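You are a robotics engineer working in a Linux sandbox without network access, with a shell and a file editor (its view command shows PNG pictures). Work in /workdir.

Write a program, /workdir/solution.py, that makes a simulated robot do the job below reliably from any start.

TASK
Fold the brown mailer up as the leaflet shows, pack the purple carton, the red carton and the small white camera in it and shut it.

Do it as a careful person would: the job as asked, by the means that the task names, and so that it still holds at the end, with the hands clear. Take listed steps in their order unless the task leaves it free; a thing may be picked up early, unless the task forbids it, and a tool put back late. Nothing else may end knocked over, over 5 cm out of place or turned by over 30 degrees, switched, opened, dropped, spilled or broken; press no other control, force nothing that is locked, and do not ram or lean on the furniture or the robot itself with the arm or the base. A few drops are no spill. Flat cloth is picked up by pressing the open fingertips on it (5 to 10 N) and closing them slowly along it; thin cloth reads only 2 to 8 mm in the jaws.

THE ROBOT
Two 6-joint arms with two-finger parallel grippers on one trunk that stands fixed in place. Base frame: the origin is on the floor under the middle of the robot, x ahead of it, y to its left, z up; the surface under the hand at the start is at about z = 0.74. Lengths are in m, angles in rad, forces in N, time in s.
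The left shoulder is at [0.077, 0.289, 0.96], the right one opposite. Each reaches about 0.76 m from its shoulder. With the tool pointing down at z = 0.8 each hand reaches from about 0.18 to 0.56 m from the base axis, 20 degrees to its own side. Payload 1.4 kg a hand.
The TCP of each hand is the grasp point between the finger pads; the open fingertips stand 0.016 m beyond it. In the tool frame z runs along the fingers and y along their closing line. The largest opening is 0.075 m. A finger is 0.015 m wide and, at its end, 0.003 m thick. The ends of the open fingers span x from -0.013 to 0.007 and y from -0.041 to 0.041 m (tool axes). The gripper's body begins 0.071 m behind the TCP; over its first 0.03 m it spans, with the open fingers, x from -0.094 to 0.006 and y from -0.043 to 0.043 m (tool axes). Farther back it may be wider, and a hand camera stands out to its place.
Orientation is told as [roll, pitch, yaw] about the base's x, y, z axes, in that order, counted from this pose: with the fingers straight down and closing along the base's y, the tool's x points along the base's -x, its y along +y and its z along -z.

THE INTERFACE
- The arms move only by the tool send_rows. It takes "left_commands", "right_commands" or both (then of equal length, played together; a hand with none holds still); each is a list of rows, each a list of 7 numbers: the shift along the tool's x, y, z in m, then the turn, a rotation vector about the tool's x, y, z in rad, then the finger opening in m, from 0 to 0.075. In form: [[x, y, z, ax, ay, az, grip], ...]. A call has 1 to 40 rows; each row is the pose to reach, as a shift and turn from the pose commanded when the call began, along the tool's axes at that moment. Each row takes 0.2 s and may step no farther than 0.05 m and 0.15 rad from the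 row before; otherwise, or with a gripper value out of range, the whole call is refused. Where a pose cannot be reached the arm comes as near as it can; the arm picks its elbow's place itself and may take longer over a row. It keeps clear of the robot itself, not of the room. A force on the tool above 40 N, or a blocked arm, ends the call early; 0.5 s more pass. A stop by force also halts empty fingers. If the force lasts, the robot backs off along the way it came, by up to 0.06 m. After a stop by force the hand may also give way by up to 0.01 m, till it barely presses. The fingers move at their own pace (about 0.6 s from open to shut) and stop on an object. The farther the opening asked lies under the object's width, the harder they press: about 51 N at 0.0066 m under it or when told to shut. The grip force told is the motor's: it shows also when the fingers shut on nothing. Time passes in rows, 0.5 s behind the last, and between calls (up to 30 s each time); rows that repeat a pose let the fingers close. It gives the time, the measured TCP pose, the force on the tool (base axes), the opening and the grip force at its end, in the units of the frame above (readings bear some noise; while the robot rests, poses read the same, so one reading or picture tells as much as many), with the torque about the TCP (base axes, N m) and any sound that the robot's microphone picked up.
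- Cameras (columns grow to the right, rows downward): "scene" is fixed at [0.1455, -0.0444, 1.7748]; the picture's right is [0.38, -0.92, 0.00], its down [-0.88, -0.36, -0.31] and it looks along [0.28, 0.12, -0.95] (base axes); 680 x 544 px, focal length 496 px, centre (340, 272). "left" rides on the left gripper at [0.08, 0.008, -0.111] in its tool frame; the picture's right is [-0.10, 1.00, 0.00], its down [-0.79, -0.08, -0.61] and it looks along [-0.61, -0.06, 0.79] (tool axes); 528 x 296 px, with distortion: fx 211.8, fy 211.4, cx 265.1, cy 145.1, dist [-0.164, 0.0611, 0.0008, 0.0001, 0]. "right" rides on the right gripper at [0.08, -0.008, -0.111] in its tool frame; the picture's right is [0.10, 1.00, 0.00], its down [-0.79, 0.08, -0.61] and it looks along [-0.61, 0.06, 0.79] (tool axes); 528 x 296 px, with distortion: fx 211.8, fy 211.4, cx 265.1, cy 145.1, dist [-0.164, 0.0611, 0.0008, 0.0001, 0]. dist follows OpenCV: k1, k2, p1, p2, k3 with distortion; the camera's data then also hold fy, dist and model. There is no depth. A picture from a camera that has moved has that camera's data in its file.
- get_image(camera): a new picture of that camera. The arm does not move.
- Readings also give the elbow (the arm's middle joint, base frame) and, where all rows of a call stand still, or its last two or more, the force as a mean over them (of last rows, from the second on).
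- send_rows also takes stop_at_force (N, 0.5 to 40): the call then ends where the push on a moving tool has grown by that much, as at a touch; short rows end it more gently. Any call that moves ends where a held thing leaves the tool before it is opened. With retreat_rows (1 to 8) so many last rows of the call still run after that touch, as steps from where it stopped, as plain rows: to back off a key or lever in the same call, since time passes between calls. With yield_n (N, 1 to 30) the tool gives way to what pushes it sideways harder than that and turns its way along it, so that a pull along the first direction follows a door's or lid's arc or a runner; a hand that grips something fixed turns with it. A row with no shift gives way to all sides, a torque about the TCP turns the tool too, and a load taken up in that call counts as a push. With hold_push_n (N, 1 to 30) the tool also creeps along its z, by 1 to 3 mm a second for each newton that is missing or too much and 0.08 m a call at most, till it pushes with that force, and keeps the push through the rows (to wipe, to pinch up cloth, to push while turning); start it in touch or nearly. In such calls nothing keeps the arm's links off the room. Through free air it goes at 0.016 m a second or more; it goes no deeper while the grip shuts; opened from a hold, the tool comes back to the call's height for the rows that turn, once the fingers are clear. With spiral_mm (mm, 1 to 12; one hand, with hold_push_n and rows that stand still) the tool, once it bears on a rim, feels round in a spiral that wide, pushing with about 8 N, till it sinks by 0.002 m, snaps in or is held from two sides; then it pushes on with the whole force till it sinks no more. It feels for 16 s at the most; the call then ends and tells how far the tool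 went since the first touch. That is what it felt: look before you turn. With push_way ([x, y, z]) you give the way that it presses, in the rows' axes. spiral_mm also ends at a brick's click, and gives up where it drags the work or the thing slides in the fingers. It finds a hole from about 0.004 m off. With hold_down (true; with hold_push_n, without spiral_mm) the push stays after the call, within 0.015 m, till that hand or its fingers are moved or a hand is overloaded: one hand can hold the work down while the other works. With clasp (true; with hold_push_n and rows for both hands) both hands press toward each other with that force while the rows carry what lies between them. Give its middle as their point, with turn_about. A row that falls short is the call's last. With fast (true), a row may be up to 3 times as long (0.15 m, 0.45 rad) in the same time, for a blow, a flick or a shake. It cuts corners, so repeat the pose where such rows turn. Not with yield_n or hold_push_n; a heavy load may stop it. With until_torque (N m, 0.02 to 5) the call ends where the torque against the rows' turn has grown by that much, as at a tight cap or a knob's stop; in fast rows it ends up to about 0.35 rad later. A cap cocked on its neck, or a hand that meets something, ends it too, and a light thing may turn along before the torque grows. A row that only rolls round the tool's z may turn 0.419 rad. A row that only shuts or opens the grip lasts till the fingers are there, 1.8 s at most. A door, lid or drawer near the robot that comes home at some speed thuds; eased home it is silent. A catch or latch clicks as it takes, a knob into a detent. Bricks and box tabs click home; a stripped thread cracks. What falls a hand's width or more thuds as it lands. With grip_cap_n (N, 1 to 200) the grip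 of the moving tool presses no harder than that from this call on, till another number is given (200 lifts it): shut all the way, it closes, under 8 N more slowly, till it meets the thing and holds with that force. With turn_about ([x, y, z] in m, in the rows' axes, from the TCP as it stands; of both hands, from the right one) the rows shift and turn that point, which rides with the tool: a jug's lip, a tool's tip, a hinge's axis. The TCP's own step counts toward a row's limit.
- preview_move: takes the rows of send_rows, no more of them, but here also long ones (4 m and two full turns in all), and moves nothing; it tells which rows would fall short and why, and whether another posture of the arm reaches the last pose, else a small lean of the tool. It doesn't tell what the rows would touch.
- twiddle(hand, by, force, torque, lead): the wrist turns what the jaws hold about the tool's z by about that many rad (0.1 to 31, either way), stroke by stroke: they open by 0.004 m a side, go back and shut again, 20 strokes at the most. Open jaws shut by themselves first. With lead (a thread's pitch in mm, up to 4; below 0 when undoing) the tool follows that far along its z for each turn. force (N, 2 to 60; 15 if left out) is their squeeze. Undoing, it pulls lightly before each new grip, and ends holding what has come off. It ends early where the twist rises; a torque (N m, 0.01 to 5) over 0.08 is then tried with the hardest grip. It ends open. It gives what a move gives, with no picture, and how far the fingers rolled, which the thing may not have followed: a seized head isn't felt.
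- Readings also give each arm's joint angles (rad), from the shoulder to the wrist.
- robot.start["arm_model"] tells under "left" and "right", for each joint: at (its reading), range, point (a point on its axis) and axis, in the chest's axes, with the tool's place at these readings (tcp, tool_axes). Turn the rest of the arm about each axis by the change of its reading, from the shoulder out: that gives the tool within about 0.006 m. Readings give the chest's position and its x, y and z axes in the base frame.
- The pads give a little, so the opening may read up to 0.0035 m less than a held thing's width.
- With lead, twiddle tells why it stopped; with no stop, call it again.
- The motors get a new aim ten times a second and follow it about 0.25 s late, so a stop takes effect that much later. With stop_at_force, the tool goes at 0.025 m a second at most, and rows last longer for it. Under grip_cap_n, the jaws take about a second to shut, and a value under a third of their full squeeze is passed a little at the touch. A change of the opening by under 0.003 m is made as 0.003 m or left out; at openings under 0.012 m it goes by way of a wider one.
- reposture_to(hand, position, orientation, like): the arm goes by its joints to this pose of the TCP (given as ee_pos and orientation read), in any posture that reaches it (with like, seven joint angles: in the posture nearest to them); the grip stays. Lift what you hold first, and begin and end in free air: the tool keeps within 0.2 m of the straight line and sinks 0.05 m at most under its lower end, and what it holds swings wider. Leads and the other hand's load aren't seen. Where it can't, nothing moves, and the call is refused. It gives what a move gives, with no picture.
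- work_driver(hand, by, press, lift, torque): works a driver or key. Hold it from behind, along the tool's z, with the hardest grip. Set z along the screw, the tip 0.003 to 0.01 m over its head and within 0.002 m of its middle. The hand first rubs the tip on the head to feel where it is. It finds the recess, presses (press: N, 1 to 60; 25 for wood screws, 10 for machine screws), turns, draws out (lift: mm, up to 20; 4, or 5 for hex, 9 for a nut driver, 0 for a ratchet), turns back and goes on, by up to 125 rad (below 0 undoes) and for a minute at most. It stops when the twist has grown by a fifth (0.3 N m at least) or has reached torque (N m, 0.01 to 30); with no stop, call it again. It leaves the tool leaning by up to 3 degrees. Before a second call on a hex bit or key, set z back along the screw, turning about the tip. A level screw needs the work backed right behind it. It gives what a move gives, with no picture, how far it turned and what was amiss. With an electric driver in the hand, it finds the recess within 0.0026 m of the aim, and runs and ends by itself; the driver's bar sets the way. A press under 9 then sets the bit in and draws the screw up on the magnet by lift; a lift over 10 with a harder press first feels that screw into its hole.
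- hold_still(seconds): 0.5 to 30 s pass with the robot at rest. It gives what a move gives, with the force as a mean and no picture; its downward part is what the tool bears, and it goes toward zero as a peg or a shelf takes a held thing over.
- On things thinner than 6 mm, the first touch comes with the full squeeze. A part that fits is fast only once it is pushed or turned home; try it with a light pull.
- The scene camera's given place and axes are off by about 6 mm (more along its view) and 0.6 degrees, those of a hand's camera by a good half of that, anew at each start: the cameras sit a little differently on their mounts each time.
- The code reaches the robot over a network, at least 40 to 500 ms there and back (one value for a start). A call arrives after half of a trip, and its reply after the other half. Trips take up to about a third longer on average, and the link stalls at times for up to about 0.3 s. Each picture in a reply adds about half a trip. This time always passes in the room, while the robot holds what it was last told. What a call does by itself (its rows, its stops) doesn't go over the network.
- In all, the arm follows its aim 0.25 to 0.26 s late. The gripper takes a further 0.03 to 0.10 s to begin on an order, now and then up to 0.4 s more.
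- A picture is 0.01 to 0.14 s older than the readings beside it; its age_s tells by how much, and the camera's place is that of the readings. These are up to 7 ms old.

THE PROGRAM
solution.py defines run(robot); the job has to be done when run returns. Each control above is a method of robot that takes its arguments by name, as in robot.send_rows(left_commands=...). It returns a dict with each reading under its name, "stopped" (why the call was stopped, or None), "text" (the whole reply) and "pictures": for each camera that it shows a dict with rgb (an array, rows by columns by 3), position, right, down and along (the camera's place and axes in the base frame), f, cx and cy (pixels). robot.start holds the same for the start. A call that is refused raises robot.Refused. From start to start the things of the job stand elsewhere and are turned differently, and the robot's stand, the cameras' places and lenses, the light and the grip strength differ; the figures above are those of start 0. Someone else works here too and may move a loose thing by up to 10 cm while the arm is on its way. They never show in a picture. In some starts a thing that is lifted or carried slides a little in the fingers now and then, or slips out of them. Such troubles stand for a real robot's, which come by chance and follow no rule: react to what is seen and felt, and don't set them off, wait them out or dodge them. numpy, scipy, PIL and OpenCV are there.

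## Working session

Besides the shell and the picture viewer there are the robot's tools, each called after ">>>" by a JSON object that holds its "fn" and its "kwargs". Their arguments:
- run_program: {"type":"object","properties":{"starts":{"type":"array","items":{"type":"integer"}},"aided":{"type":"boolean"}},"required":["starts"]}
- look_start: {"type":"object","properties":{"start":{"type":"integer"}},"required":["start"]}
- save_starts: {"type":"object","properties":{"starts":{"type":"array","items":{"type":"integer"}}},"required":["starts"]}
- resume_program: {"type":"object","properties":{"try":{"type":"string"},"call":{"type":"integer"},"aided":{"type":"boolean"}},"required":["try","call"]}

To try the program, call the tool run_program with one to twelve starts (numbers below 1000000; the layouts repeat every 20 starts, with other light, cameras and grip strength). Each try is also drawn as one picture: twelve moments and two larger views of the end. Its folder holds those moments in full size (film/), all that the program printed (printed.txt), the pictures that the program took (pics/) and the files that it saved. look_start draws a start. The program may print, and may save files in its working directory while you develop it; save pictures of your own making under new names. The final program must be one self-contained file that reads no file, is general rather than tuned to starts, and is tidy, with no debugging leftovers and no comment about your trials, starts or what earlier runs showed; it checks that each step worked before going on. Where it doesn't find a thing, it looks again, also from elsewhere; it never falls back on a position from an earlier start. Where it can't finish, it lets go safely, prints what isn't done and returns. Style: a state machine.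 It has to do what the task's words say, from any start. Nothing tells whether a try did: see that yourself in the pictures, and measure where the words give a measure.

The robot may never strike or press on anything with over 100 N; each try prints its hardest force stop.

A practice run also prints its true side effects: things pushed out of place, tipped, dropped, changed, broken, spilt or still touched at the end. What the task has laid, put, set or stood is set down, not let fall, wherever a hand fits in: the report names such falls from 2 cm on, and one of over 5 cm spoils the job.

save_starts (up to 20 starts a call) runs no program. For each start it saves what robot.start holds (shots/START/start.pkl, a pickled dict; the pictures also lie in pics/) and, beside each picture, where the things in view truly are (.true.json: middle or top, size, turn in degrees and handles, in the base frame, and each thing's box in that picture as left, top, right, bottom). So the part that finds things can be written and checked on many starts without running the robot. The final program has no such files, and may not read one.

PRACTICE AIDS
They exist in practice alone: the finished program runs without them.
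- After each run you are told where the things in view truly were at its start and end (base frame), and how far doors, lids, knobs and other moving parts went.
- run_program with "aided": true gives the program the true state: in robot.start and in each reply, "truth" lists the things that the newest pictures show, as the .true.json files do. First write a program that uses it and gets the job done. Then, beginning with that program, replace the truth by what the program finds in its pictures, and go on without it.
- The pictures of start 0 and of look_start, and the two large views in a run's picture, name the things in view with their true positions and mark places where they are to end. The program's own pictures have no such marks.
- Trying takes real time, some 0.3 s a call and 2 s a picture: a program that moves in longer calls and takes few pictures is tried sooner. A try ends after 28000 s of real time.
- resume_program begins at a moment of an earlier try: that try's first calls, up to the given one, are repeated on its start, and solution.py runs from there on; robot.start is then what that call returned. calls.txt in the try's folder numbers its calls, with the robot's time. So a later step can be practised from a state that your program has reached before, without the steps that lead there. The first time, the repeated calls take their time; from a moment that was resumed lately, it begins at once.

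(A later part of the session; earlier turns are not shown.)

```bash
cd /workdir; cat src/f_steps.py
```

```text
# ---------------------------------------------------------------- folding

GRIP, LIGHT = 12, 5
PRESS = 22      # N with which one hand holds the mailer down


def resistance(angle, length):
    """Torque in N mm that folds a crease of this length, in mm, to an angle."""
    return 1.4 * length * min(angle + 10, 0.44 * angle + 24) * DEG


def on_panel(name, point, **angles):
    """Where a point of the flat blank is once it is folded, in mm."""
    frames = panel_frames(np.eye(4), {key.replace("_", " "): angle for key, angle in angles.items()})
    return carry(frames[name], np.array([*point, CARD / 2]) * MM) / MM


def face(name, point, **angles):
    """A point on a panel's outer face in mm, and the direction that folds the panel further."""
    frame = panel_frames(np.eye(4), {key.replace("_", " "): angle for key, angle in {"back": 90, **angles}.items()})[name]
    return carry(frame, np.array([*point, 0]) * MM) / MM, frame[:3, 2]


class Flap:
    """A flap that lies on the table, told for the left side; crease is the point of it next to the working finger."""

    def __init__(self, crease, outward, reach, length, aside):
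        self.crease, self.outward = np.array([*crease, 0.0]), outward
        self.reach, self.length, self.aside = reach, length, aside
        self.finger = 1 if outward[1] else -1

    def along(self, angle):
        return self.outward * np.cos(angle * DEG) + UP * np.sin(angle * DEG)

    def onward(self, angle):
        return self.along(angle + 90)

    def spot(self, angle, radius, crease=None):
        """A point on the flap's outer face."""
        crease = self.crease + UP * CARD / 2 if crease is None else crease
        return crease + self.along(angle) * radius - self.onward(angle) * CARD / 2

    def tilt(self, lead, share=0):
        """The tool's angles with a pad facing the flap; lead tilts the fingertip towards the crease."""
        aside = np.interp(share, (0, 1), self.aside)
        return (aside, lead, 0) if self.finger > 0 else (lead, aside, -90)

    def contact(self, angle, radius, force, crease=None):
        """Way point that bears on the flap: the pad under its edge at first, later the fingertip on its face."""
        share = min(1, angle / 100)
        lead = 10 + 18 * share
        under = self.spot(angle, self.reach, crease) - UP * min(16, 0.013 * self.reach * angle)
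        tip = under + np.clip((angle - 45) / 40, 0, 1) * (self.spot(angle, radius, crease) - under)
        slope = min(90 - angle, lead + 22)
        push = self.along(180 - slope) * force / np.sin((slope + angle) * DEG)
        return Way(tip + 2 * UP, self.tilt(lead, min(1, 1.5 * share)), 60 - 38 * share, self.finger, push)


FRONT_WALL = Flap((-61.5, 55), -AHEAD, 70.5, 200, (12, 30))
BACK_EAR = Flap((90, 99.7), OUT, 56.3, 66, (20, 20))

# The inner fingertip's way while it rolls a side: u, v, z, ahead, lead, opening, inward and downward push.
# It starts close to the top crease, which would otherwise stay straight.
ROLL = np.array([
    (-10, 215, 75, 22, 33, 0, 0.5, -0.5), (-10, 193, 101, 22, 33, 0, 1, -0.3), (-10, 159, 113, 22, 36, 0, 1.3, 0),
    (-10, 125, 106, 22, 38, 18, 1.4, 0), (-10, 103, 92, 22, 38, 32, 2, 0), (-10, 96, 88.6, 22, 38, 32, 5, 2.5),
    (-10, 91, 85, 22, 38, 32, 6, 6), (-10, 86, 78.5, 22, 38, 28, 5, 9), (-6, 57, 77, 23, 16, 50, 2, 4),
    (4, 57, 60, 30, 14, 50, 1.5, 4), (20, 60, 44, 37, 10, 46, 1.5, 2), (34, 72, 32, 42, 5, 33, 1.5, 0.5), (35, 89.8, 27, 42, 1, 15, 1.5, 0)])
SPRUNG_BACK = {"outer": 52, "top": 35, "inner": 65}     # how a rolled side stands if it is let go unlocked


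def on_side(force, lead=0.0, opening=10.5):
    """The jaws astride a rolled side wall, with the palm pressing on it."""
    return Way((32, 99.6, 22), (42, lead, 0), opening, 0, (0, 0, -force), twist=(0, -62 * force, 0))


# Where the holding hand stands: on the flat mailer, between the ears of its side, and clear of the rising back wall.
PIN_FLAT, PIN_EARS, PIN_WALLS = Way((0, 15, 4), (0, 45, 0)), Way((18, 47, 4), (0, 22, 0)), Way((0, 20, 4), (14, 32, -90))


class Folder(Cell):
    def pin(self, hand, way, force=PRESS):
        """Hold the mailer's bottom down with the closed fingers; only then does the other hand let go of it."""
        before = self.pinned
        if before and before.hand is hand:
            return
        self.go({hand: [Way((way.tip[0], way.tip[1] + 50, 118), (10, 20, 0.6 * way.angles[2])), way.up(56), way.up(10)]})
        self.go({hand: [way]}, 0.06)
        self.hold(hand, way._replace(push=-force * UP))
        if before:
            self.unpin(before)

    def hold(self, hand, way):
        """Make a hand the one that holds the mailer."""
        self.pinned, self.worker = Pin(hand, way, self.box), self.other(hand)
        self.go({hand: [way]}, 0.06)

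    def unpin(self, pinned):
        """Lift the fingers off the mailer's bottom, or off the ear that they hold."""
        hand, hold, frame = pinned
        eased = hold._replace(push=(0, 0, 0), opening=20 * (hand.width > MM))
        self.go({hand: [eased, eased.up(25), eased.up(70), Way((-10, 110, 122), (12, 17, 0.6 * hold.angles[2]))]}, frame=frame)

    def work(self, hand, points, speed, brace=0.55, rigid=False, **options):
        """Move one hand while the other, which holds the mailer, pushes back; with a rigid grip it also turns back."""
        holder, hold, frame = self.pinned
        counter = []
        for point in (Way(*point) for point in points):
            push = brace * np.multiply(point.push, (-1, 1, 0))
            twist = rigid * np.cross(np.multiply(point.tip, (1, -1, 1)) - hold.tip, push) * UP
            counter.append(hold._replace(push=hold.push + push, twist=hold.twist + twist))
        self.go({hand: points, holder: counter}, speed, {hand: self.box, holder: frame}, **options)

    def where(self, hand, finger=0):
        """Where a fingertip is on the mailer, told for the left side in mm."""
        return carry(inverse(self.box) @ hand.pose, [0, hand.sign * finger * hand.width / 2, 0.016]) / MM * [1, hand.sign, 1]

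    def towing(self):
        """Where both hands' fingertips stand to draw the mailer over the table."""
        return Way((np.clip(440 - self.box[0, 3] / MM, -30, 45), 138, 4), (0, 20, 0))

    def slide(self, target):
        """Draw the flat mailer over the table to a pose."""
        touch = self.towing()._replace(push=-10 * UP)
        self.go({hand: [self.towing().up(12)] for hand in self.both})
        self.go({hand: [self.towing(), touch] for hand in self.both}, 0.06)

        def fingertips():
            return np.array([carry(hand.pose, [0, 0, 0.016]) for hand in self.both])

        held = carry(inverse(self.box), fingertips())
        for _ in range(3):
            misses = carry(target, held) - fingertips()
            if np.linalg.norm(misses[:, :2], axis=1).max() < 0.004:
                break
            drags = [4.6 * miss / max(np.linalg.norm(miss), 0.008) @ target[:3, :3] * (1, hand.sign, 0)
                     for hand, miss in zip(self.both, misses)]
            for frame in (self.box, target):
                self.go({hand: [touch._replace(push=touch.push + drag)] for hand, drag in zip(self.both, drags)}, 0.08, frame)
            (left, right), (from_left, from_right) = fingertips(), held
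            yaw = np.arctan2(*(left - right)[1::-1]) - np.arctan2(*(from_left - from_right)[1::-1])
            self.box = on_table(*((left + right) / 2 - rot_z(yaw) @ held.mean(axis=0))[:2], yaw)
        eased = [Way(self.where(hand), touch.angles) for hand in self.both]
        self.go({hand: [way._replace(push=touch.push), way, way.up(60)] for hand, way in zip(self.both, eased)}, 0.12)

    def side_flap(self, hand, shift=0):
        """The inner wall of a flat side. The hand stands between the robot's shelf and what is beside the lid, and leans back from that."""
        x = carry(self.box, (0, 0.255 * hand.sign, 0))[0] / MM
        return Flap((max(min(366 - x, 25) + shift, -10), 181.5), OUT, 68.5, 116, (24, 24))

    def flick(self, hand, flap):
        """Slide a pad over the table up to a small flat flap, and raise that by the friction on its edge."""
        edge = flap.spot(0, flap.reach) + 2.5 * UP
        landing = Way(edge + 9 * flap.outward, flap.tilt(7), 50, flap.finger)
        self.go({hand: [landing.up(40), landing.up(10)]})
        self.work(hand, [landing, landing._replace(push=-3 * UP)], 0.06)
        self.work(hand, [landing._replace(tip=edge, push=-3 * UP - 5 * flap.outward)], 0.03)
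        self.work(hand, [landing._replace(tip=flap.spot(34, flap.reach) + 2 * UP, push=-4 * flap.along(24))], 0.2)
        self.go({hand: [landing.up(36)]})

    def prise(self, hand, flap):
        """Raise a flat flap: one finger stands at its crease, the other grips its edge and is rocked up. Returns whether it did."""
        span, shut = 75, 50
        pivot = flap.spot(0, flap.reach + 7 - span) + (CARD + 1.5) * UP

        def rocked(lead, press=0, grip=None):
            push = -press * (UP + (0.23 * flap.outward if grip else 0))
            return Way(pivot, flap.tilt(lead), span if grip is None else span - 6, -flap.finger, push, grip)

        outside = Way(flap.spot(0, flap.reach + 7) + 2 * UP, flap.tilt(7), span, flap.finger)
        self.go({hand: [outside.up(40), outside.up(10)]})
        self.go({hand: [outside, outside._replace(push=-12 * UP)]}, 0.06)
        table = self.where(hand, flap.finger)[2]
        self.go({hand: [outside.up(4), rocked(-3).up(3), rocked(-3), rocked(-3, 18)]}, 0.06)
        touch = (self.where(hand, -flap.finger)[2] - table) / span / DEG + 0.8
        held, squeeze = 0, 13
        for _ in range(5):
            self.go({hand: [rocked(touch, PRESS)]}, 0.03)
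            self.go({hand: [rocked(touch, PRESS)._replace(grip=shut), rocked(touch - 1, PRESS, shut)._replace(opening=span)]}, grip_cap_n=squeeze)
            width = hand.width / MM
            if width < shut + 3:
                if (self.where(hand, flap.finger) - flap.spot(0, flap.reach)) @ flap.outward < -2.5:     # it has passed over the edge
                    touch += 1.2
                else:                                                                                   # the standing finger has slid
                    touch, squeeze = touch - 0.5, max(squeeze - 2, 9)
                self.go({hand: [rocked(-6)._replace(grip=shut).up(3), rocked(-6).up(5), rocked(-3), rocked(-3, PRESS)]})
                continue
            rock = -22 - 7 * held
            self.go({hand: [rocked(rock, PRESS, shut)]})
            if hand.width / MM > shut + 3:
                held += 1
            else:
                touch += 0.5
            if held == 2:
                break
            pivot = pivot - flap.outward * np.clip(flap.reach - 1.5 - width, -2, 4)
            self.go({hand: [rocked(rock, 0, shut).up(1), rocked(rock).up(5), rocked(-8).up(6), rocked(-4).up(3)]})
            self.go({hand: [rocked(-3), rocked(-3, PRESS)]}, 0.06)
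        self.go({hand: [rocked(-29, 0, shut).up(1), rocked(-29).up(6), rocked(-20).up(16), rocked(0).up(45)]})
        return held > 0

    def get_under(self, hand, flap):
        outside = Way(flap.spot(0, flap.reach + 9), flap.tilt(9), 60, flap.finger)
        self.go({hand: [outside.up(45), outside.up(12)]})
        self.go({hand: [outside.up(2)]}, 0.04)

    def drive(self, hand, way, steps, speed=0.08, **options):
        """Follow way(step, extra force), which gives a way point and its direction; the extra force makes up for lag."""
        extra = 0
        for first in range(0, len(steps), 2):
            points, directions = zip(*(way(step, extra) for step in steps[first:first + 2]))
            self.work(hand, points, speed, **options)
            lag = (points[-1].tip - self.where(hand, points[-1].finger)) @ directions[-1]
            extra = np.clip(extra + 0.15 * np.clip(lag, -10, 15), -2, 5)
        return lag

    def turn_over(self, hand, flap, last, force):
        """Fold a raised flap over to an angle, from which it springs back to about a right angle."""
        radius = flap.reach - 14

        def way(angle, extra):
            return flap.contact(angle, radius, resistance(angle, flap.length) / (radius + 4) + extra), flap.onward(angle)

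        self.get_under(hand, flap)
        self.drive(hand, way, np.linspace(12, last, round(last / 28) * 2))
        self.work(hand, [flap.contact(last, radius, force)], 0.08, rest=12)
        clear = flap.contact(70, radius, 0)
        self.work(hand, [flap.contact(angle, radius, 0) for angle in np.linspace(last, 70, 5)[1:]]
                  + [clear._replace(tip=clear.tip + 8 * flap.outward + 40 * UP)], 0.14)

    def fold_front_ear(self, hand, last):
        """Pinch a front ear from above and turn it right round, so that it springs back to about a right angle."""
        first, wall = self.angles.get(hand.side + " front ear", 0), self.angles["front"]

        def hold(angle, opening, wall):
            return Way(on_panel("left front ear", (-110, 139), front=wall, left_front_ear=angle), (6, 0, min(most, 90 - angle)), opening)

        for most in (64, 58, 52, 46, 40):
            if all(self.reaches(hand, hold(first, 0, wall).up(height)) for height in (0, 60)):
                break
        astride = hold(first, 36 + (64 - most) / 2, wall)
        self.go({hand: [astride.up(60), astride.up(10)]})
        self.settle(hand, astride)
        gripped = max(first, 84 - most)
        self.pinch(hand, hold(gripped, 0, wall + 3), 20)
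        self.work(hand, [hold(angle, 0, 85) for angle in np.linspace(gripped, last, 8)[1:]], 0.2, rest=10)
        self.work(hand, [hold(angle, 0, 85) for angle in (130, 100)] + [hold(88, 24, 85), hold(88, 24, 85).up(55)], 0.2)

    def raise_back_wall(self, hand):
        """Pull the back wall up by its ear, and stay there to hold it. The ear ends turned out, clear of the front one."""
        first = min(self.angles.get("back", 0), 78)

        def hold(angle, extra=0.0, opening=0):
            splay = np.interp(angle, (60, 86), (0, 15))
            point = on_panel("left back ear", (114, 143), back=angle, left_back_ear=90 - splay)
            onward = np.cross(point - (61.5, point[1], CARD / 2), OUT)
            force = (resistance(angle, 200) + 100) / np.linalg.norm(onward) * (angle > first) + extra
            slip = np.clip(angle - 45, 0, 50) / 50 * np.array([4, 0, -8])      # the ear pivots above the fingertips
            ahead = np.interp(angle, (0, 90), (12, 34))
            angles = (ahead * np.cos(splay * DEG), ahead * np.sin(splay * DEG), -splay)
            return Way(point + slip, angles, opening, 0, force * unit(onward)), unit(onward)

        astride = hold(first, 0, 36)[0]
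        self.go({hand: [astride.up(70), astride.up(14)]})
        self.settle(hand, astride.up(-1))
        self.pinch(hand, astride._replace(opening=0).up(-1), GRIP)
        self.drive(hand, hold, [angle for angle in (8, 20, 35, 50, 65, 78, 86, 92) if angle > first])
        for extra in range(5):
            self.work(hand, [hold(96, extra)[0]], 0.08, rest=1)
            if self.where(hand)[0] < 12:
                break
        if self.where(hand)[0] > 22 or hand.width < MM:
            raise Trouble("the back wall has not come up")
        held = hold(97)[0]._replace(push=(1, 0, -12))
        self.work(hand, [held], 0.1, 0, rest=3)
        self.pinch(hand, held, 200)
        return held

    def clamp_ears(self, hand, shift):
        """Pinch both ears of one side at once, this far behind the gap between them, and draw them down to set the front wall upright.

        Jaws that stand askew kink the front ear, so that a light grip takes hold of that one.
        """

        def at(u, z, push=0, opening=0, skew=5):
            return Way((u + shift, 99.7 - (70 - u) * np.tan(skew * DEG), z), (22, 0, skew), opening, 0, (0.3 * push, 0, -push))

        across = at(-5, 26, opening=36)
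        self.go({hand: [across.up(90), across.up(12)]})
        self.settle(hand, across)
        self.pinch(hand, across._replace(opening=0), LIGHT)
        for way in (at(-1, 19, 6), at(3, 12, 11), at(4, 9, 13)):
            self.work(hand, [way], 0.05, 0, rest=1)
        self.pinch(hand, way, 200)
        return at(2, 9, skew=3)._replace(push=(1.5, -1.5, -17))

    def leave_ear(self, pinned):
        """Let go of the back ear, and turn it in again on the way out."""
        hand = pinned.hand
        here = Way(self.where(hand), pinned.way.angles, 16)
        self.go({hand: [here, here._replace(tip=(24, 108, 54))]}, 0.1)
        self.go({hand: [((26, 82, 52), (30, 0, 10), 16, 0, (0, -1, 0))] * 2 + [((26, 96, 56), (30, 0, 0), 30), ((10, 98, 105), (30, 0, 0), 30)]}, 0.1)

    def push_ear_in(self, hand, ear):
        """Turn an ear that stands out over the side flap back in with a fingertip. The walls are eased, so that its edge clears the crease."""
        holder, hold, frame = self.pinned
        eased = hold._replace(push=np.multiply(hold.push, (1, 1, 0.2)), twist=np.multiply(hold.twist, 0.2)).up(3)
        first = self.angles[f"{hand.side} {ear}"]
        u, ahead = (-110, 22) if ear == "front ear" else (110, 42)

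        def way(angle, force=0):
            point, onward = face("left " + ear, (u, 139), front=90, **{"left " + ear: angle})
            return Way(point - 4 * onward, (ahead, 20, 0), push=force * onward)

        self.go({hand: [way(first - 25).up(70), way(first - 25)]})
        self.go({hand: [way(angle, 2) for angle in np.linspace(first, 135, 5)], holder: [eased]}, 0.08, {hand: self.box, holder: frame}, rest=6)
        self.work(hand, [way(100), way(70), way(70).up(70)], 0.14)

    def lift_side(self, hand):
        """Raise a side flap by its edge till it stays up, and come round to its outer face."""
        flap = self.side_flap(hand)
        u = flap.crease[0]

        def lift(angle, extra):
            outer = np.interp(angle, (10, 25, 50, 105), (0, 6, 16, 60))
            crease = np.array([u, 103.5, CARD / 2]) + 71 * flap.along(outer) + 7 * flap.along(outer + (angle - outer) / 3)
            return flap.contact(angle, 60, 0.5 + angle / 100 + extra, crease), flap.onward(angle)

        self.get_under(hand, flap)
        self.drive(hand, lift, np.linspace(12, 105, 8))
        self.work(hand, [lift(angle, -1)[0] for angle in (80, 55)] + [((u, 245, z), (22, 15, 0), 45, 1) for z in (80, 112)], 0.14, grip_cap_n=200)
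        self.work(hand, [((u, 243, 112), (22, 22, 0), opening) for opening in (20, 0)] + [((u, 240, 72), (22, 30, 0), 0)], 0.14)
        outer = hand.side + " outer"
        _, angles, _ = fit_mailer([Evidence(self.arms.look(hand.side))], self.box, self.angles, [outer], 0)
        if angles[outer] < 12:
            raise Trouble(f"the {hand.side} side flap has not come up")

    def roll_side(self, hand):
        """Roll a raised side flap over the ears: the inner fingertip folds, the outer one backs the outer wall."""

        def way(step, extra=0.0):
            u, v, z, ahead, lead, opening, inward, down = (np.interp(step, range(len(ROLL)), column) for column in ROLL.T)
            push = -inward * OUT - down * UP
            return Way((u, v, z), (ahead, lead, 0), opening, -1, push + extra * unit(push)), unit(push)

        if hand in self.creased:      # it has sprung back half way, and the outer finger has to stand it up again
            wide = [way(step)[0]._replace(opening=75).up(height) for step, height in ((1, 30), (1, 0), (2, 0), (3, -2), (4, -8))]
            self.work(hand, [*wide, way(8, 1)[0]], 0.08)
        else:
            self.work(hand, [way(step)[0] for step in range(4)], 0.08)
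            for higher in (0, 4, 8):
                self.work(hand, [way(step)[0].up(higher) for step in (4, 4.5, 5)], 0.05)
                if self.where(hand, -1)[1] < ROLL[5, 1] + 4:
                    break
                self.work(hand, [way(3.5)[0]], 0.08)
            self.drive(hand, way, np.arange(5.5, 8.1, 0.5), 0.05)
            self.creased.add(hand)
        self.angles.update({f"{hand.side} {panel}": angle for panel, angle in SPRUNG_BACK.items()})
        if self.where(hand, -1)[2] > ROLL[8, 2] + 8 or self.drive(hand, way, np.arange(8.5, 12.1, 0.5), 0.05) > 15:
            raise Trouble(f"the {hand.side} side wall does not roll over")

    def lock_side(self, hand, force, lift):
        """Bring a rolled side's tabs over their slots with the jaws, and press them in with the palm. Returns whether they clicked.

        A hand that holds the ears has to lift a little meanwhile, or the walls that it draws together jam the side.
        """
        holder, hold, frame = self.pinned
        eased = hold._replace(push=(0, 0, 0))

        def press(way, rest=0):
            holding = [eased, eased.up(lift)] if lift and any(way.push) else [hold]
            self.go({hand: [way], holder: holding}, 0.04, {hand: self.box, holder: frame}, rest=rest)

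        lead = 1
        for clear in (10, 9.3, 10.7, 8.6, 11.4, 9.6, 10.3, 7.5) if lift else (9, 8, 10, 7, 10.7, 6, 9.5, 11.4):
            if lift and abs(hand.width / MM - 10.4) > 1:        # the jaws do not make small corrections
                press(on_side(0, lead, 15), 1)
            press(on_side(0, lead), 2)
            lead = np.clip((clear - hand.width / MM) / 0.45, -8, 4)     # tilting the jaws narrows the gap between them
            press(on_side(0, lead))
            press(on_side(force, lead), 8)
            if self.arms.clicks:
                press(on_side(0, 0, 14), 2)
                press(on_side(26, 0, 14), 10)
                return True
        press(on_side(0, lead))
        return False

    def let_go(self, pinned):
        """Open the jaws that hold a wall and draw them out upward."""
        hand = pinned.hand
        here = Way(self.where(hand), pinned.way.angles, 26)
        self.go({hand: [here._replace(opening=hand.width / MM, grip=0)]}, 0.1)
        self.go({hand: [here, here._replace(tip=(0, 98, 105), angles=(24, 0, 0))]}, 0.12, grip_cap_n=200)
```

```bash
cd /workdir; cat src/e_cell.py; sed -n 1,200p src/d_calib.py | grep -n "def choose_place" ; sed -n '/^def free_beside/,$p' src/d_calib.py; sed -n '/^def choose_place/,/^$/p' src/d_calib.py; cat dev/mk.sh; cat dev/fin.py; python3 dev/fin.py 107
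```

```text
# ---------------------------------------------------------------- the work place

def tool_axes(sign, ahead, inward, yaw, pitch=0):
    """Fingers turned by yaw about the vertical, tilted to point ahead and inward, then pitched on; mirrored if sign is -1."""
    return rot([0, -pitch * DEG, 0]) @ rot(np.array([-sign * inward, -ahead, 0]) * DEG) @ rot_z(sign * yaw * DEG) @ DOWN


class Way(NamedTuple):
    """A way point, told for the left side in mm, degrees and N."""

    tip: Sequence                   # the middle between the fingertips, or the end of one finger's pad
    angles: Sequence                # ahead, inward, yaw and, if given, pitch
    opening: float = 0
    finger: int = 0                 # 1 or -1: which finger the tip is
    push: Sequence = (0, 0, 0)
    grip: float = None              # the opening asked for, where the jaws are to squeeze
    twist: Sequence = (0, 0, 0)     # torque about the tip, in N mm

    def up(self, height):
        return self._replace(tip=np.add(self.tip, (0, 0, height)))

    def back(self, length):
        return self._replace(tip=self.tip - tool_axes(1, *self.angles)[:, 2] * length)

    def within(self, frame, sign):
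        """Tool pose, opening and wrench in the base frame."""
        axes = tool_axes(sign, *self.angles)
        lever = axes @ [0, sign * self.finger * self.opening / 2, 16] * MM
        point, force, twist = np.array([self.tip, self.push, self.twist], float) * [1, sign, 1]
        wrench = np.array([force, np.cross(lever, force) + sign * twist * MM]) @ frame[:3, :3].T
        return frame @ pose(point * MM - lever, axes), (self.opening if self.grip is None else self.grip) * MM, wrench.ravel()


class Pin(NamedTuple):
    """How a hand holds the mailer."""

    hand: Hand
    way: Way
    frame: np.ndarray


ROOM = on_table(0, 0, 0)
LOOK = Way((-55, 150, 135), (4, 12, 0), 75)
FROM_SIDE, FROM_ABOVE, FROM_FRONT = Way((-24, 150, 125), (0, 25, -80), 75), Way((0, 170, 135), (10, 15, 0), 75), Way((-70, 10, 190), (36, 0, 0))
OVERVIEWS = [Way((330, 130, 200), (0, 0, 0), 75), Way((400, 150, 200), (15, 5, 0), 75), Way((300, 220, 200), (0, 10, -30), 75)]
SURVEY = [Way(tip, angles, 75) for tip, angles in [
    ((-20, 130, 150), (0, 0, 0)), ((40, 130, 65), (0, 20, -70)), ((40, 120, 75), (0, 42, -70)),
    ((0, 130, 70), (11, 4, 40)), ((-40, 110, 90), (13, 15, -20))]] + [LOOK]


class Cell:
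    """The robot, the mailer and what is known of them."""

    def __init__(self, robot):
        self.arms = Arms(robot)
        self.left, self.right = self.arms.hands["left"], self.arms.hands["right"]
        self.both = (self.left, self.right)
        self.worker = self.left     # the hand that works while the other holds the mailer
        self.pinned = None
        self.box = None             # the pose of the mailer's bottom
        self.lane = None            # y of the middle of the free strip of table that it lies on
        self.angles = {}            # of its creases, in degrees
        self.creased = set()        # the hands whose side has been rolled over at least once

    def other(self, hand):
        return self.right if hand is self.left else self.left

    def sight(self):
        """Each hand's sighting of the flat blank, if it has one: its view, the camera's place over the blank and how sure that is."""
        sightings = []
        for hand in self.both:
            view = self.arms.look(hand.side)
            place, spread, count = fit_to_blank(view, self.box) if self.box is not None else (None, None, 0)
            if count < 150:
                anew = fit_to_blank(view, search_blank(view)[0])
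                place, spread, count = anew if anew[2] > 1.1 * count else (place, spread, count)
            if count > 90:
                sightings.append((view, place, spread))
        return sightings

    def see(self, hand, *panels, also=()):
        """Bring the mailer's pose and the angles of these panels up to date. Returns how far, in mm, it had moved."""
        before, pictures = self.box, []
        for number, way in enumerate([LOOK, *also, FROM_ABOVE, FROM_SIDE]):
            self.go({hand: [way]})
            pictures.append(Evidence(self.arms.look(hand.side)))
            box, angles, quality = fit_mailer(pictures, self.box, self.angles, panels, 12)
            if quality < 0.19 or apart(box, self.box) > 20:
                box, angles, quality = max((box, angles, quality), fit_mailer(pictures, self.box, self.angles, panels, 108), key=lambda fit: fit[2])
            if quality > 0.15:
                if number >= len(also):
                    break
                self.box = box
        else:
            raise Trouble("the mailer cannot be made out")
        moved = apart(before, box)
        self.box, self.angles = before @ nudge(gap(before, box) * np.clip(moved / 6, 0.5, 1)), angles
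        if number:
            self.go({hand: [LOOK]})
        return moved

    def go(self, ways, speed=0.2, frame=None, **options):
        """Move hands along way points, each told for the hand's own side; by default they lie in the mailer's frame."""
        frame = self.box if frame is None else frame
        frames = frame if isinstance(frame, dict) else dict.fromkeys(ways, frame)
        paths = {hand: [Way(*point).within(frames[hand], hand.sign) for point in points] for hand, points in ways.items()}
        self.arms.move(paths, speed, **options)

    def settle(self, hand, way, frame=None):
        self.arms.settle(hand, way.within(self.box if frame is None else frame, hand.sign))

    def pinch(self, hand, way, force, frame=None):
        """Shut the jaws at a way point with this force, and wait till they stand still."""
        for _ in range(4):
            before = hand.width
            self.go({hand: [way]}, 0.06, frame, grip_cap_n=force, rest=1)
            if hand.width < 0.004 or before - hand.width < 0.001:
                break

    def reaches(self, hand, way, frame=None):
        return hand.reaches(way.within(self.box if frame is None else frame, hand.sign)[0])

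    def back_off(self, hand, opening=None):
        """Draw a hand out of wherever it is, backwards if it can. Unless an opening is given, the jaws let go first."""
        self.arms.anchor(hand)
        here = hand.pose
        opening = min(hand.width + 0.016, 0.075) if opening is None else opening
        rise = max(TABLE + 0.125 - here[2, 3], 0.02)
        for upward in (0, 1, 4):
            way = unit(upward * UP - here[:3, 2])
            clear = pose(way * rise / max(way[2], 0.5)) @ here
            if hand.reaches(clear):
                break
        self.arms.move({hand: [(target, opening, np.zeros(6)) for target in (here, here, clear)]}, 0.1)
def free_beside(view, blank):
    """How far the table is free from the middle of the flat blank towards the side of the view's hand."""
    aside = np.arange(0.255, 0.37, 0.002)
    ground = grid(np.arange(0.31, 0.39, 0.004), blank[1, 3] + view.hand.sign * aside, 0.02)
    pixels = view.project(ground)
    seen = view.shows(pixels) & (np.abs(carry(inverse(blank), ground)[..., 1]) > 0.255)
    warmer = seen * (sample(view.warmth, pixels) - usual(view, view.warmth, carry(blank, RIM + 0.012 * RIM_OUT)))
    taken = warmer > max(0.05, 0.4 * np.percentile(warmer, 97))
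    share = np.convolve(taken.sum(axis=0) / np.maximum(seen.sum(axis=0), 5), np.ones(5) / 5, "same")
    return aside[share > 0.5].min(initial=aside[-1])


def choose_place(view, blank, lane):
    """Where to work: in the middle of the lane and within good reach, with the lid clear of anything white behind it."""
    cell = 0.002
    xs, ys = np.arange(0.45, 0.78, cell), blank[1, 3] + np.arange(-0.1, 0.25, cell)
    pixels = view.project(grid(xs, ys))
    card = usual(view, view.yellow, carry(blank, RIM - 0.01 * RIM_OUT))
    white = view.shows(pixels) & (sample(view.yellow, pixels) < card - 0.25) & (ys > blank[1, 3] + 0.06)
    blocked = np.maximum.accumulate(cv2.morphologyEx(white.astype(np.uint8), cv2.MORPH_OPEN, np.ones((7, 7))), axis=0)
    room = np.minimum(cv2.distanceTransform(1 - blocked, cv2.DIST_L2, 3) * cell / MM, 99)

    def place(nearer, aside, yaw):
        return on_table((402 - 0.5 * yaw - nearer) * MM, lane + aside * MM, yaw * DEG)

    def cost(option):
        rim = carry(place(*option), RIM[RIM[:, 0] > 0.15])
        clear = sample(room, (rim[:, 1::-1] - [ys[0], xs[0]]) / cell).min()
        return np.abs(option) @ (0.2, 0.2, 0.5) + 4 * max(0, 8 - clear)

    return place(*min(product((0, 6, 12), range(0, -17, -4), range(0, -17, -1)), key=cost))
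def choose_place(view, blank, lane):
    """Where to work: in the middle of the lane and within good reach, with the lid clear of anything white behind it."""
    cell = 0.002
    xs, ys = np.arange(0.45, 0.78, cell), blank[1, 3] + np.arange(-0.1, 0.25, cell)
    pixels = view.project(grid(xs, ys))
    card = usual(view, view.yellow, carry(blank, RIM - 0.01 * RIM_OUT))
    white = view.shows(pixels) & (sample(view.yellow, pixels) < card - 0.25) & (ys > blank[1, 3] + 0.06)
    blocked = np.maximum.accumulate(cv2.morphologyEx(white.astype(np.uint8), cv2.MORPH_OPEN, np.ones((7, 7))), axis=0)
    room = np.minimum(cv2.distanceTransform(1 - blocked, cv2.DIST_L2, 3) * cell / MM, 99)

#!/bin/bash
# dev/mk.sh [-r RUNNUMBER CHECKPOINT] EXP...
cd /workdir; R=""
if [ "$1" = -r ]; then R=$(python3 -c "
import pickle,base64,glob,sys,zlib
f=glob.glob('runs/$2*/ck_$3.pkl')[0]; b=open(f,'rb').read()
print('import base64,zlib; RESUME=pickle.loads(zlib.decompress(base64.b64decode(%r)))'%base64.b64encode(zlib.compress(b)).decode()); print('resume try',f.split('/')[1],'call',pickle.loads(b)['n'],file=sys.stderr)"); shift 3; fi
(cat src/[a-y]_*.py dev/dbg.py; echo "$R"; cat $(for e in "$@"; do echo dev/$e.py; done)) > solution.py; python3 -m py_compile solution.py
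import sys,glob,cv2,json,numpy as np
# views from the front into the open mailer of each try (most purple one, and last one): fin.py RUN...
out=[]
for r in sys.argv[1:]:
  for d in sorted(glob.glob('/workdir/runs/%s*'%r)):
    P=sorted(glob.glob(d+'/pics/*.png'),key=lambda p:int(p.split('/')[-1].split('_')[0]))
    F=[cv2.imread(p)[0:90,175:375] for p in P if json.load(open(p[:-3]+'json'))['along'][2]>-.40 and json.load(open(p[:-3]+'json'))['position'][2]>.96]
    pur=max(F,key=lambda im:((im[...,0]>1.3*im[...,1])&(im[...,0]>50)).sum())
    im=(255*(np.vstack([pur,F[-1]])/255.)**.7).astype(np.uint8)
    cv2.putText(im,d.split('start')[1],(4,84),0,.45,(0,255,255),1); out.append(im)
out+=[out[0]*0]*(-len(out)%5)
cv2.imwrite('/workdir/tmp/a.png',np.vstack([np.hstack(out[i:i+5]) for i in range(0,len(out),5)]))
```

```bash
cd /workdir; ls runs/107_start1016 runs/107_start1016/pics | tr '\n' ' ' | head -c 3000; echo; sed -n 300,335p runs/107_start1016/calls.txt | cut -c1-220; cat runs/107_start1016/printed.txt; cat dev/lk.py
```

```text
runs/107_start1016: calls.txt film film.png pics printed.txt solution.py  runs/107_start1016/pics: 000_left.json 000_left.png 000_right.json 000_right.png 000_scene.json 000_scene.png 004_left.json 004_left.png 006_right.json 006_right.png 008_left.json 008_left.png 009_right.json 009_right.png 012_left.json 012_left.png 013_right.json 013_right.png 024_left.json 024_left.png 025_right.json 025_right.png 027_left.json 027_left.png 028_right.json 028_right.png 031_left.json 031_left.png 032_right.json 032_right.png 035_left.json 035_left.png 036_right.json 036_right.png 039_left.json 039_left.png 040_right.json 040_right.png 042_left.json 042_left.png 044_right.json 044_right.png 046_left.json 046_left.png 047_right.json 047_right.png 053_left.json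 053_left.png 074_left.json 074_left.png 107_left.json 107_left.png 109_left.json 109_left.png 125_left.json 125_left.png 127_left.json 127_left.png 148_left.json 148_left.png 155_right.json 155_right.png 178_right.json 178_right.png 191_right.json 191_right.png 193_right.json 193_right.png 195_right.json 195_right.png 214_right.json 214_right.png 221_left.json 221_left.png 238_right.json 238_right.png 241_right.json 241_right.png 258_left.json 258_left.png 260_left.json 260_left.png 263_left.json 263_left.png 266_left.json 266_left.png 278_left.json 278_left.png 353_right.json 353_right.png 356_right.json 356_right.png 362_right.json 362_right.png 364_right.json 364_right.png 376_right.json 376_right.png 407_right.json 407_right.png 415_left.json 415_left.png 431_left.json 431_left.png 433_left.json 433_left.png 442_right.json 442_right.png 457_right.json 457_right.png 460_right.json 460_right.png 464_right.json 464_right.png 466_right.json 466_right.png 474_right.json 474_right.png 476_right.json 476_right.png 478_right.json 478_right.png 484_left.json 484_left.png 492_right.json 492_right.png 494_right.json 494_right.png 498_right.json 498_right.png 500_right.json 500_right.png 508_right.json 508_right.png 510_right.json 510_right.png 512_right.json 512_right.png 519_left.json 519_left.png 526_right.json 526_right.png 528_right.json 528_right.png 532_left.json 532_left.png 534_left.json 534_left.png 542_left.json 542_left.png 544_left.json 544_left.png 551_right.json 551_right.png 558_left.json 558_left.png 560_left.json 560_left.png 573_left.json 573_left.png 601_left.json 601_left.png 603_left.json 603_left.png 
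300 626.4 s send_rows
301 628.0 s send_rows
302 629.2 s send_rows
303 631.4 s send_rows
304 633.1 s send_rows
305 634.3 s send_rows
306 634.7 s get_image
307 668.0 s send_rows
308 668.5 s get_image
309 678.3 s send_rows
310 680.3 s send_rows
311 684.0 s send_rows
312 686.5 s send_rows
313 688.1 s send_rows
314 688.5 s get_image
315 694.1 s send_rows
316 694.5 s get_image
317 700.8 s send_rows
318 703.0 s send_rows
319 704.5 s send_rows
320 705.9 s send_rows
321 707.9 s send_rows
322 709.7 s send_rows
323 711.4 s send_rows
324 713.4 s send_rows
325 715.7 s send_rows
326 718.3 s send_rows
327 718.8 s get_image
328 723.1 s send_rows
329 725.1 s send_rows
330 726.5 s send_rows
331 728.4 s send_rows
332 730.5 s send_rows
333 731.8 s send_rows
334 733.6 s send_rows
335 734.9 s send_rows
The mailer is folded up, packed and shut.
import sys,glob,pickle,cv2,numpy as np
# usage: lk.py scale cols RUN:i,j,k ...  (indices of looks)
sc,cols=float(sys.argv[1]),int(sys.argv[2]); out=[]
for a in sys.argv[3:]:
    r,ix=a.split(':'); d=glob.glob('/workdir/runs/%s*'%r)[0] if '_' not in r else '/workdir/runs/'+r
    P=[p for p in sorted(glob.glob(d+'/pics/*.png'),key=lambda p:int(p.split('/')[-1].split('_')[0])) if '/000_' not in p]
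    for i in ix.split(','):
        im=cv2.imread(P[int(i)]) if i[0]!='f' else cv2.imread(sorted(glob.glob(d+'/film/*.png'))[int(i[1:])])
        im=(255*(im/255.)**.8).astype(np.uint8); im=cv2.resize(im,(int(528*sc),int(296*sc)),interpolation=cv2.INTER_AREA if sc<1 else cv2.INTER_CUBIC)
        cv2.putText(im,r[-2:]+':'+i,(4,12),0,.4,(0,255,255),1); out.append(im)
out+=[out[0]*0]*(-len(out)%cols)
cv2.imwrite('/workdir/tmp/a.png',np.vstack([np.hstack(out[i:i+cols]) for i in range(0,len(out),cols)]))
```

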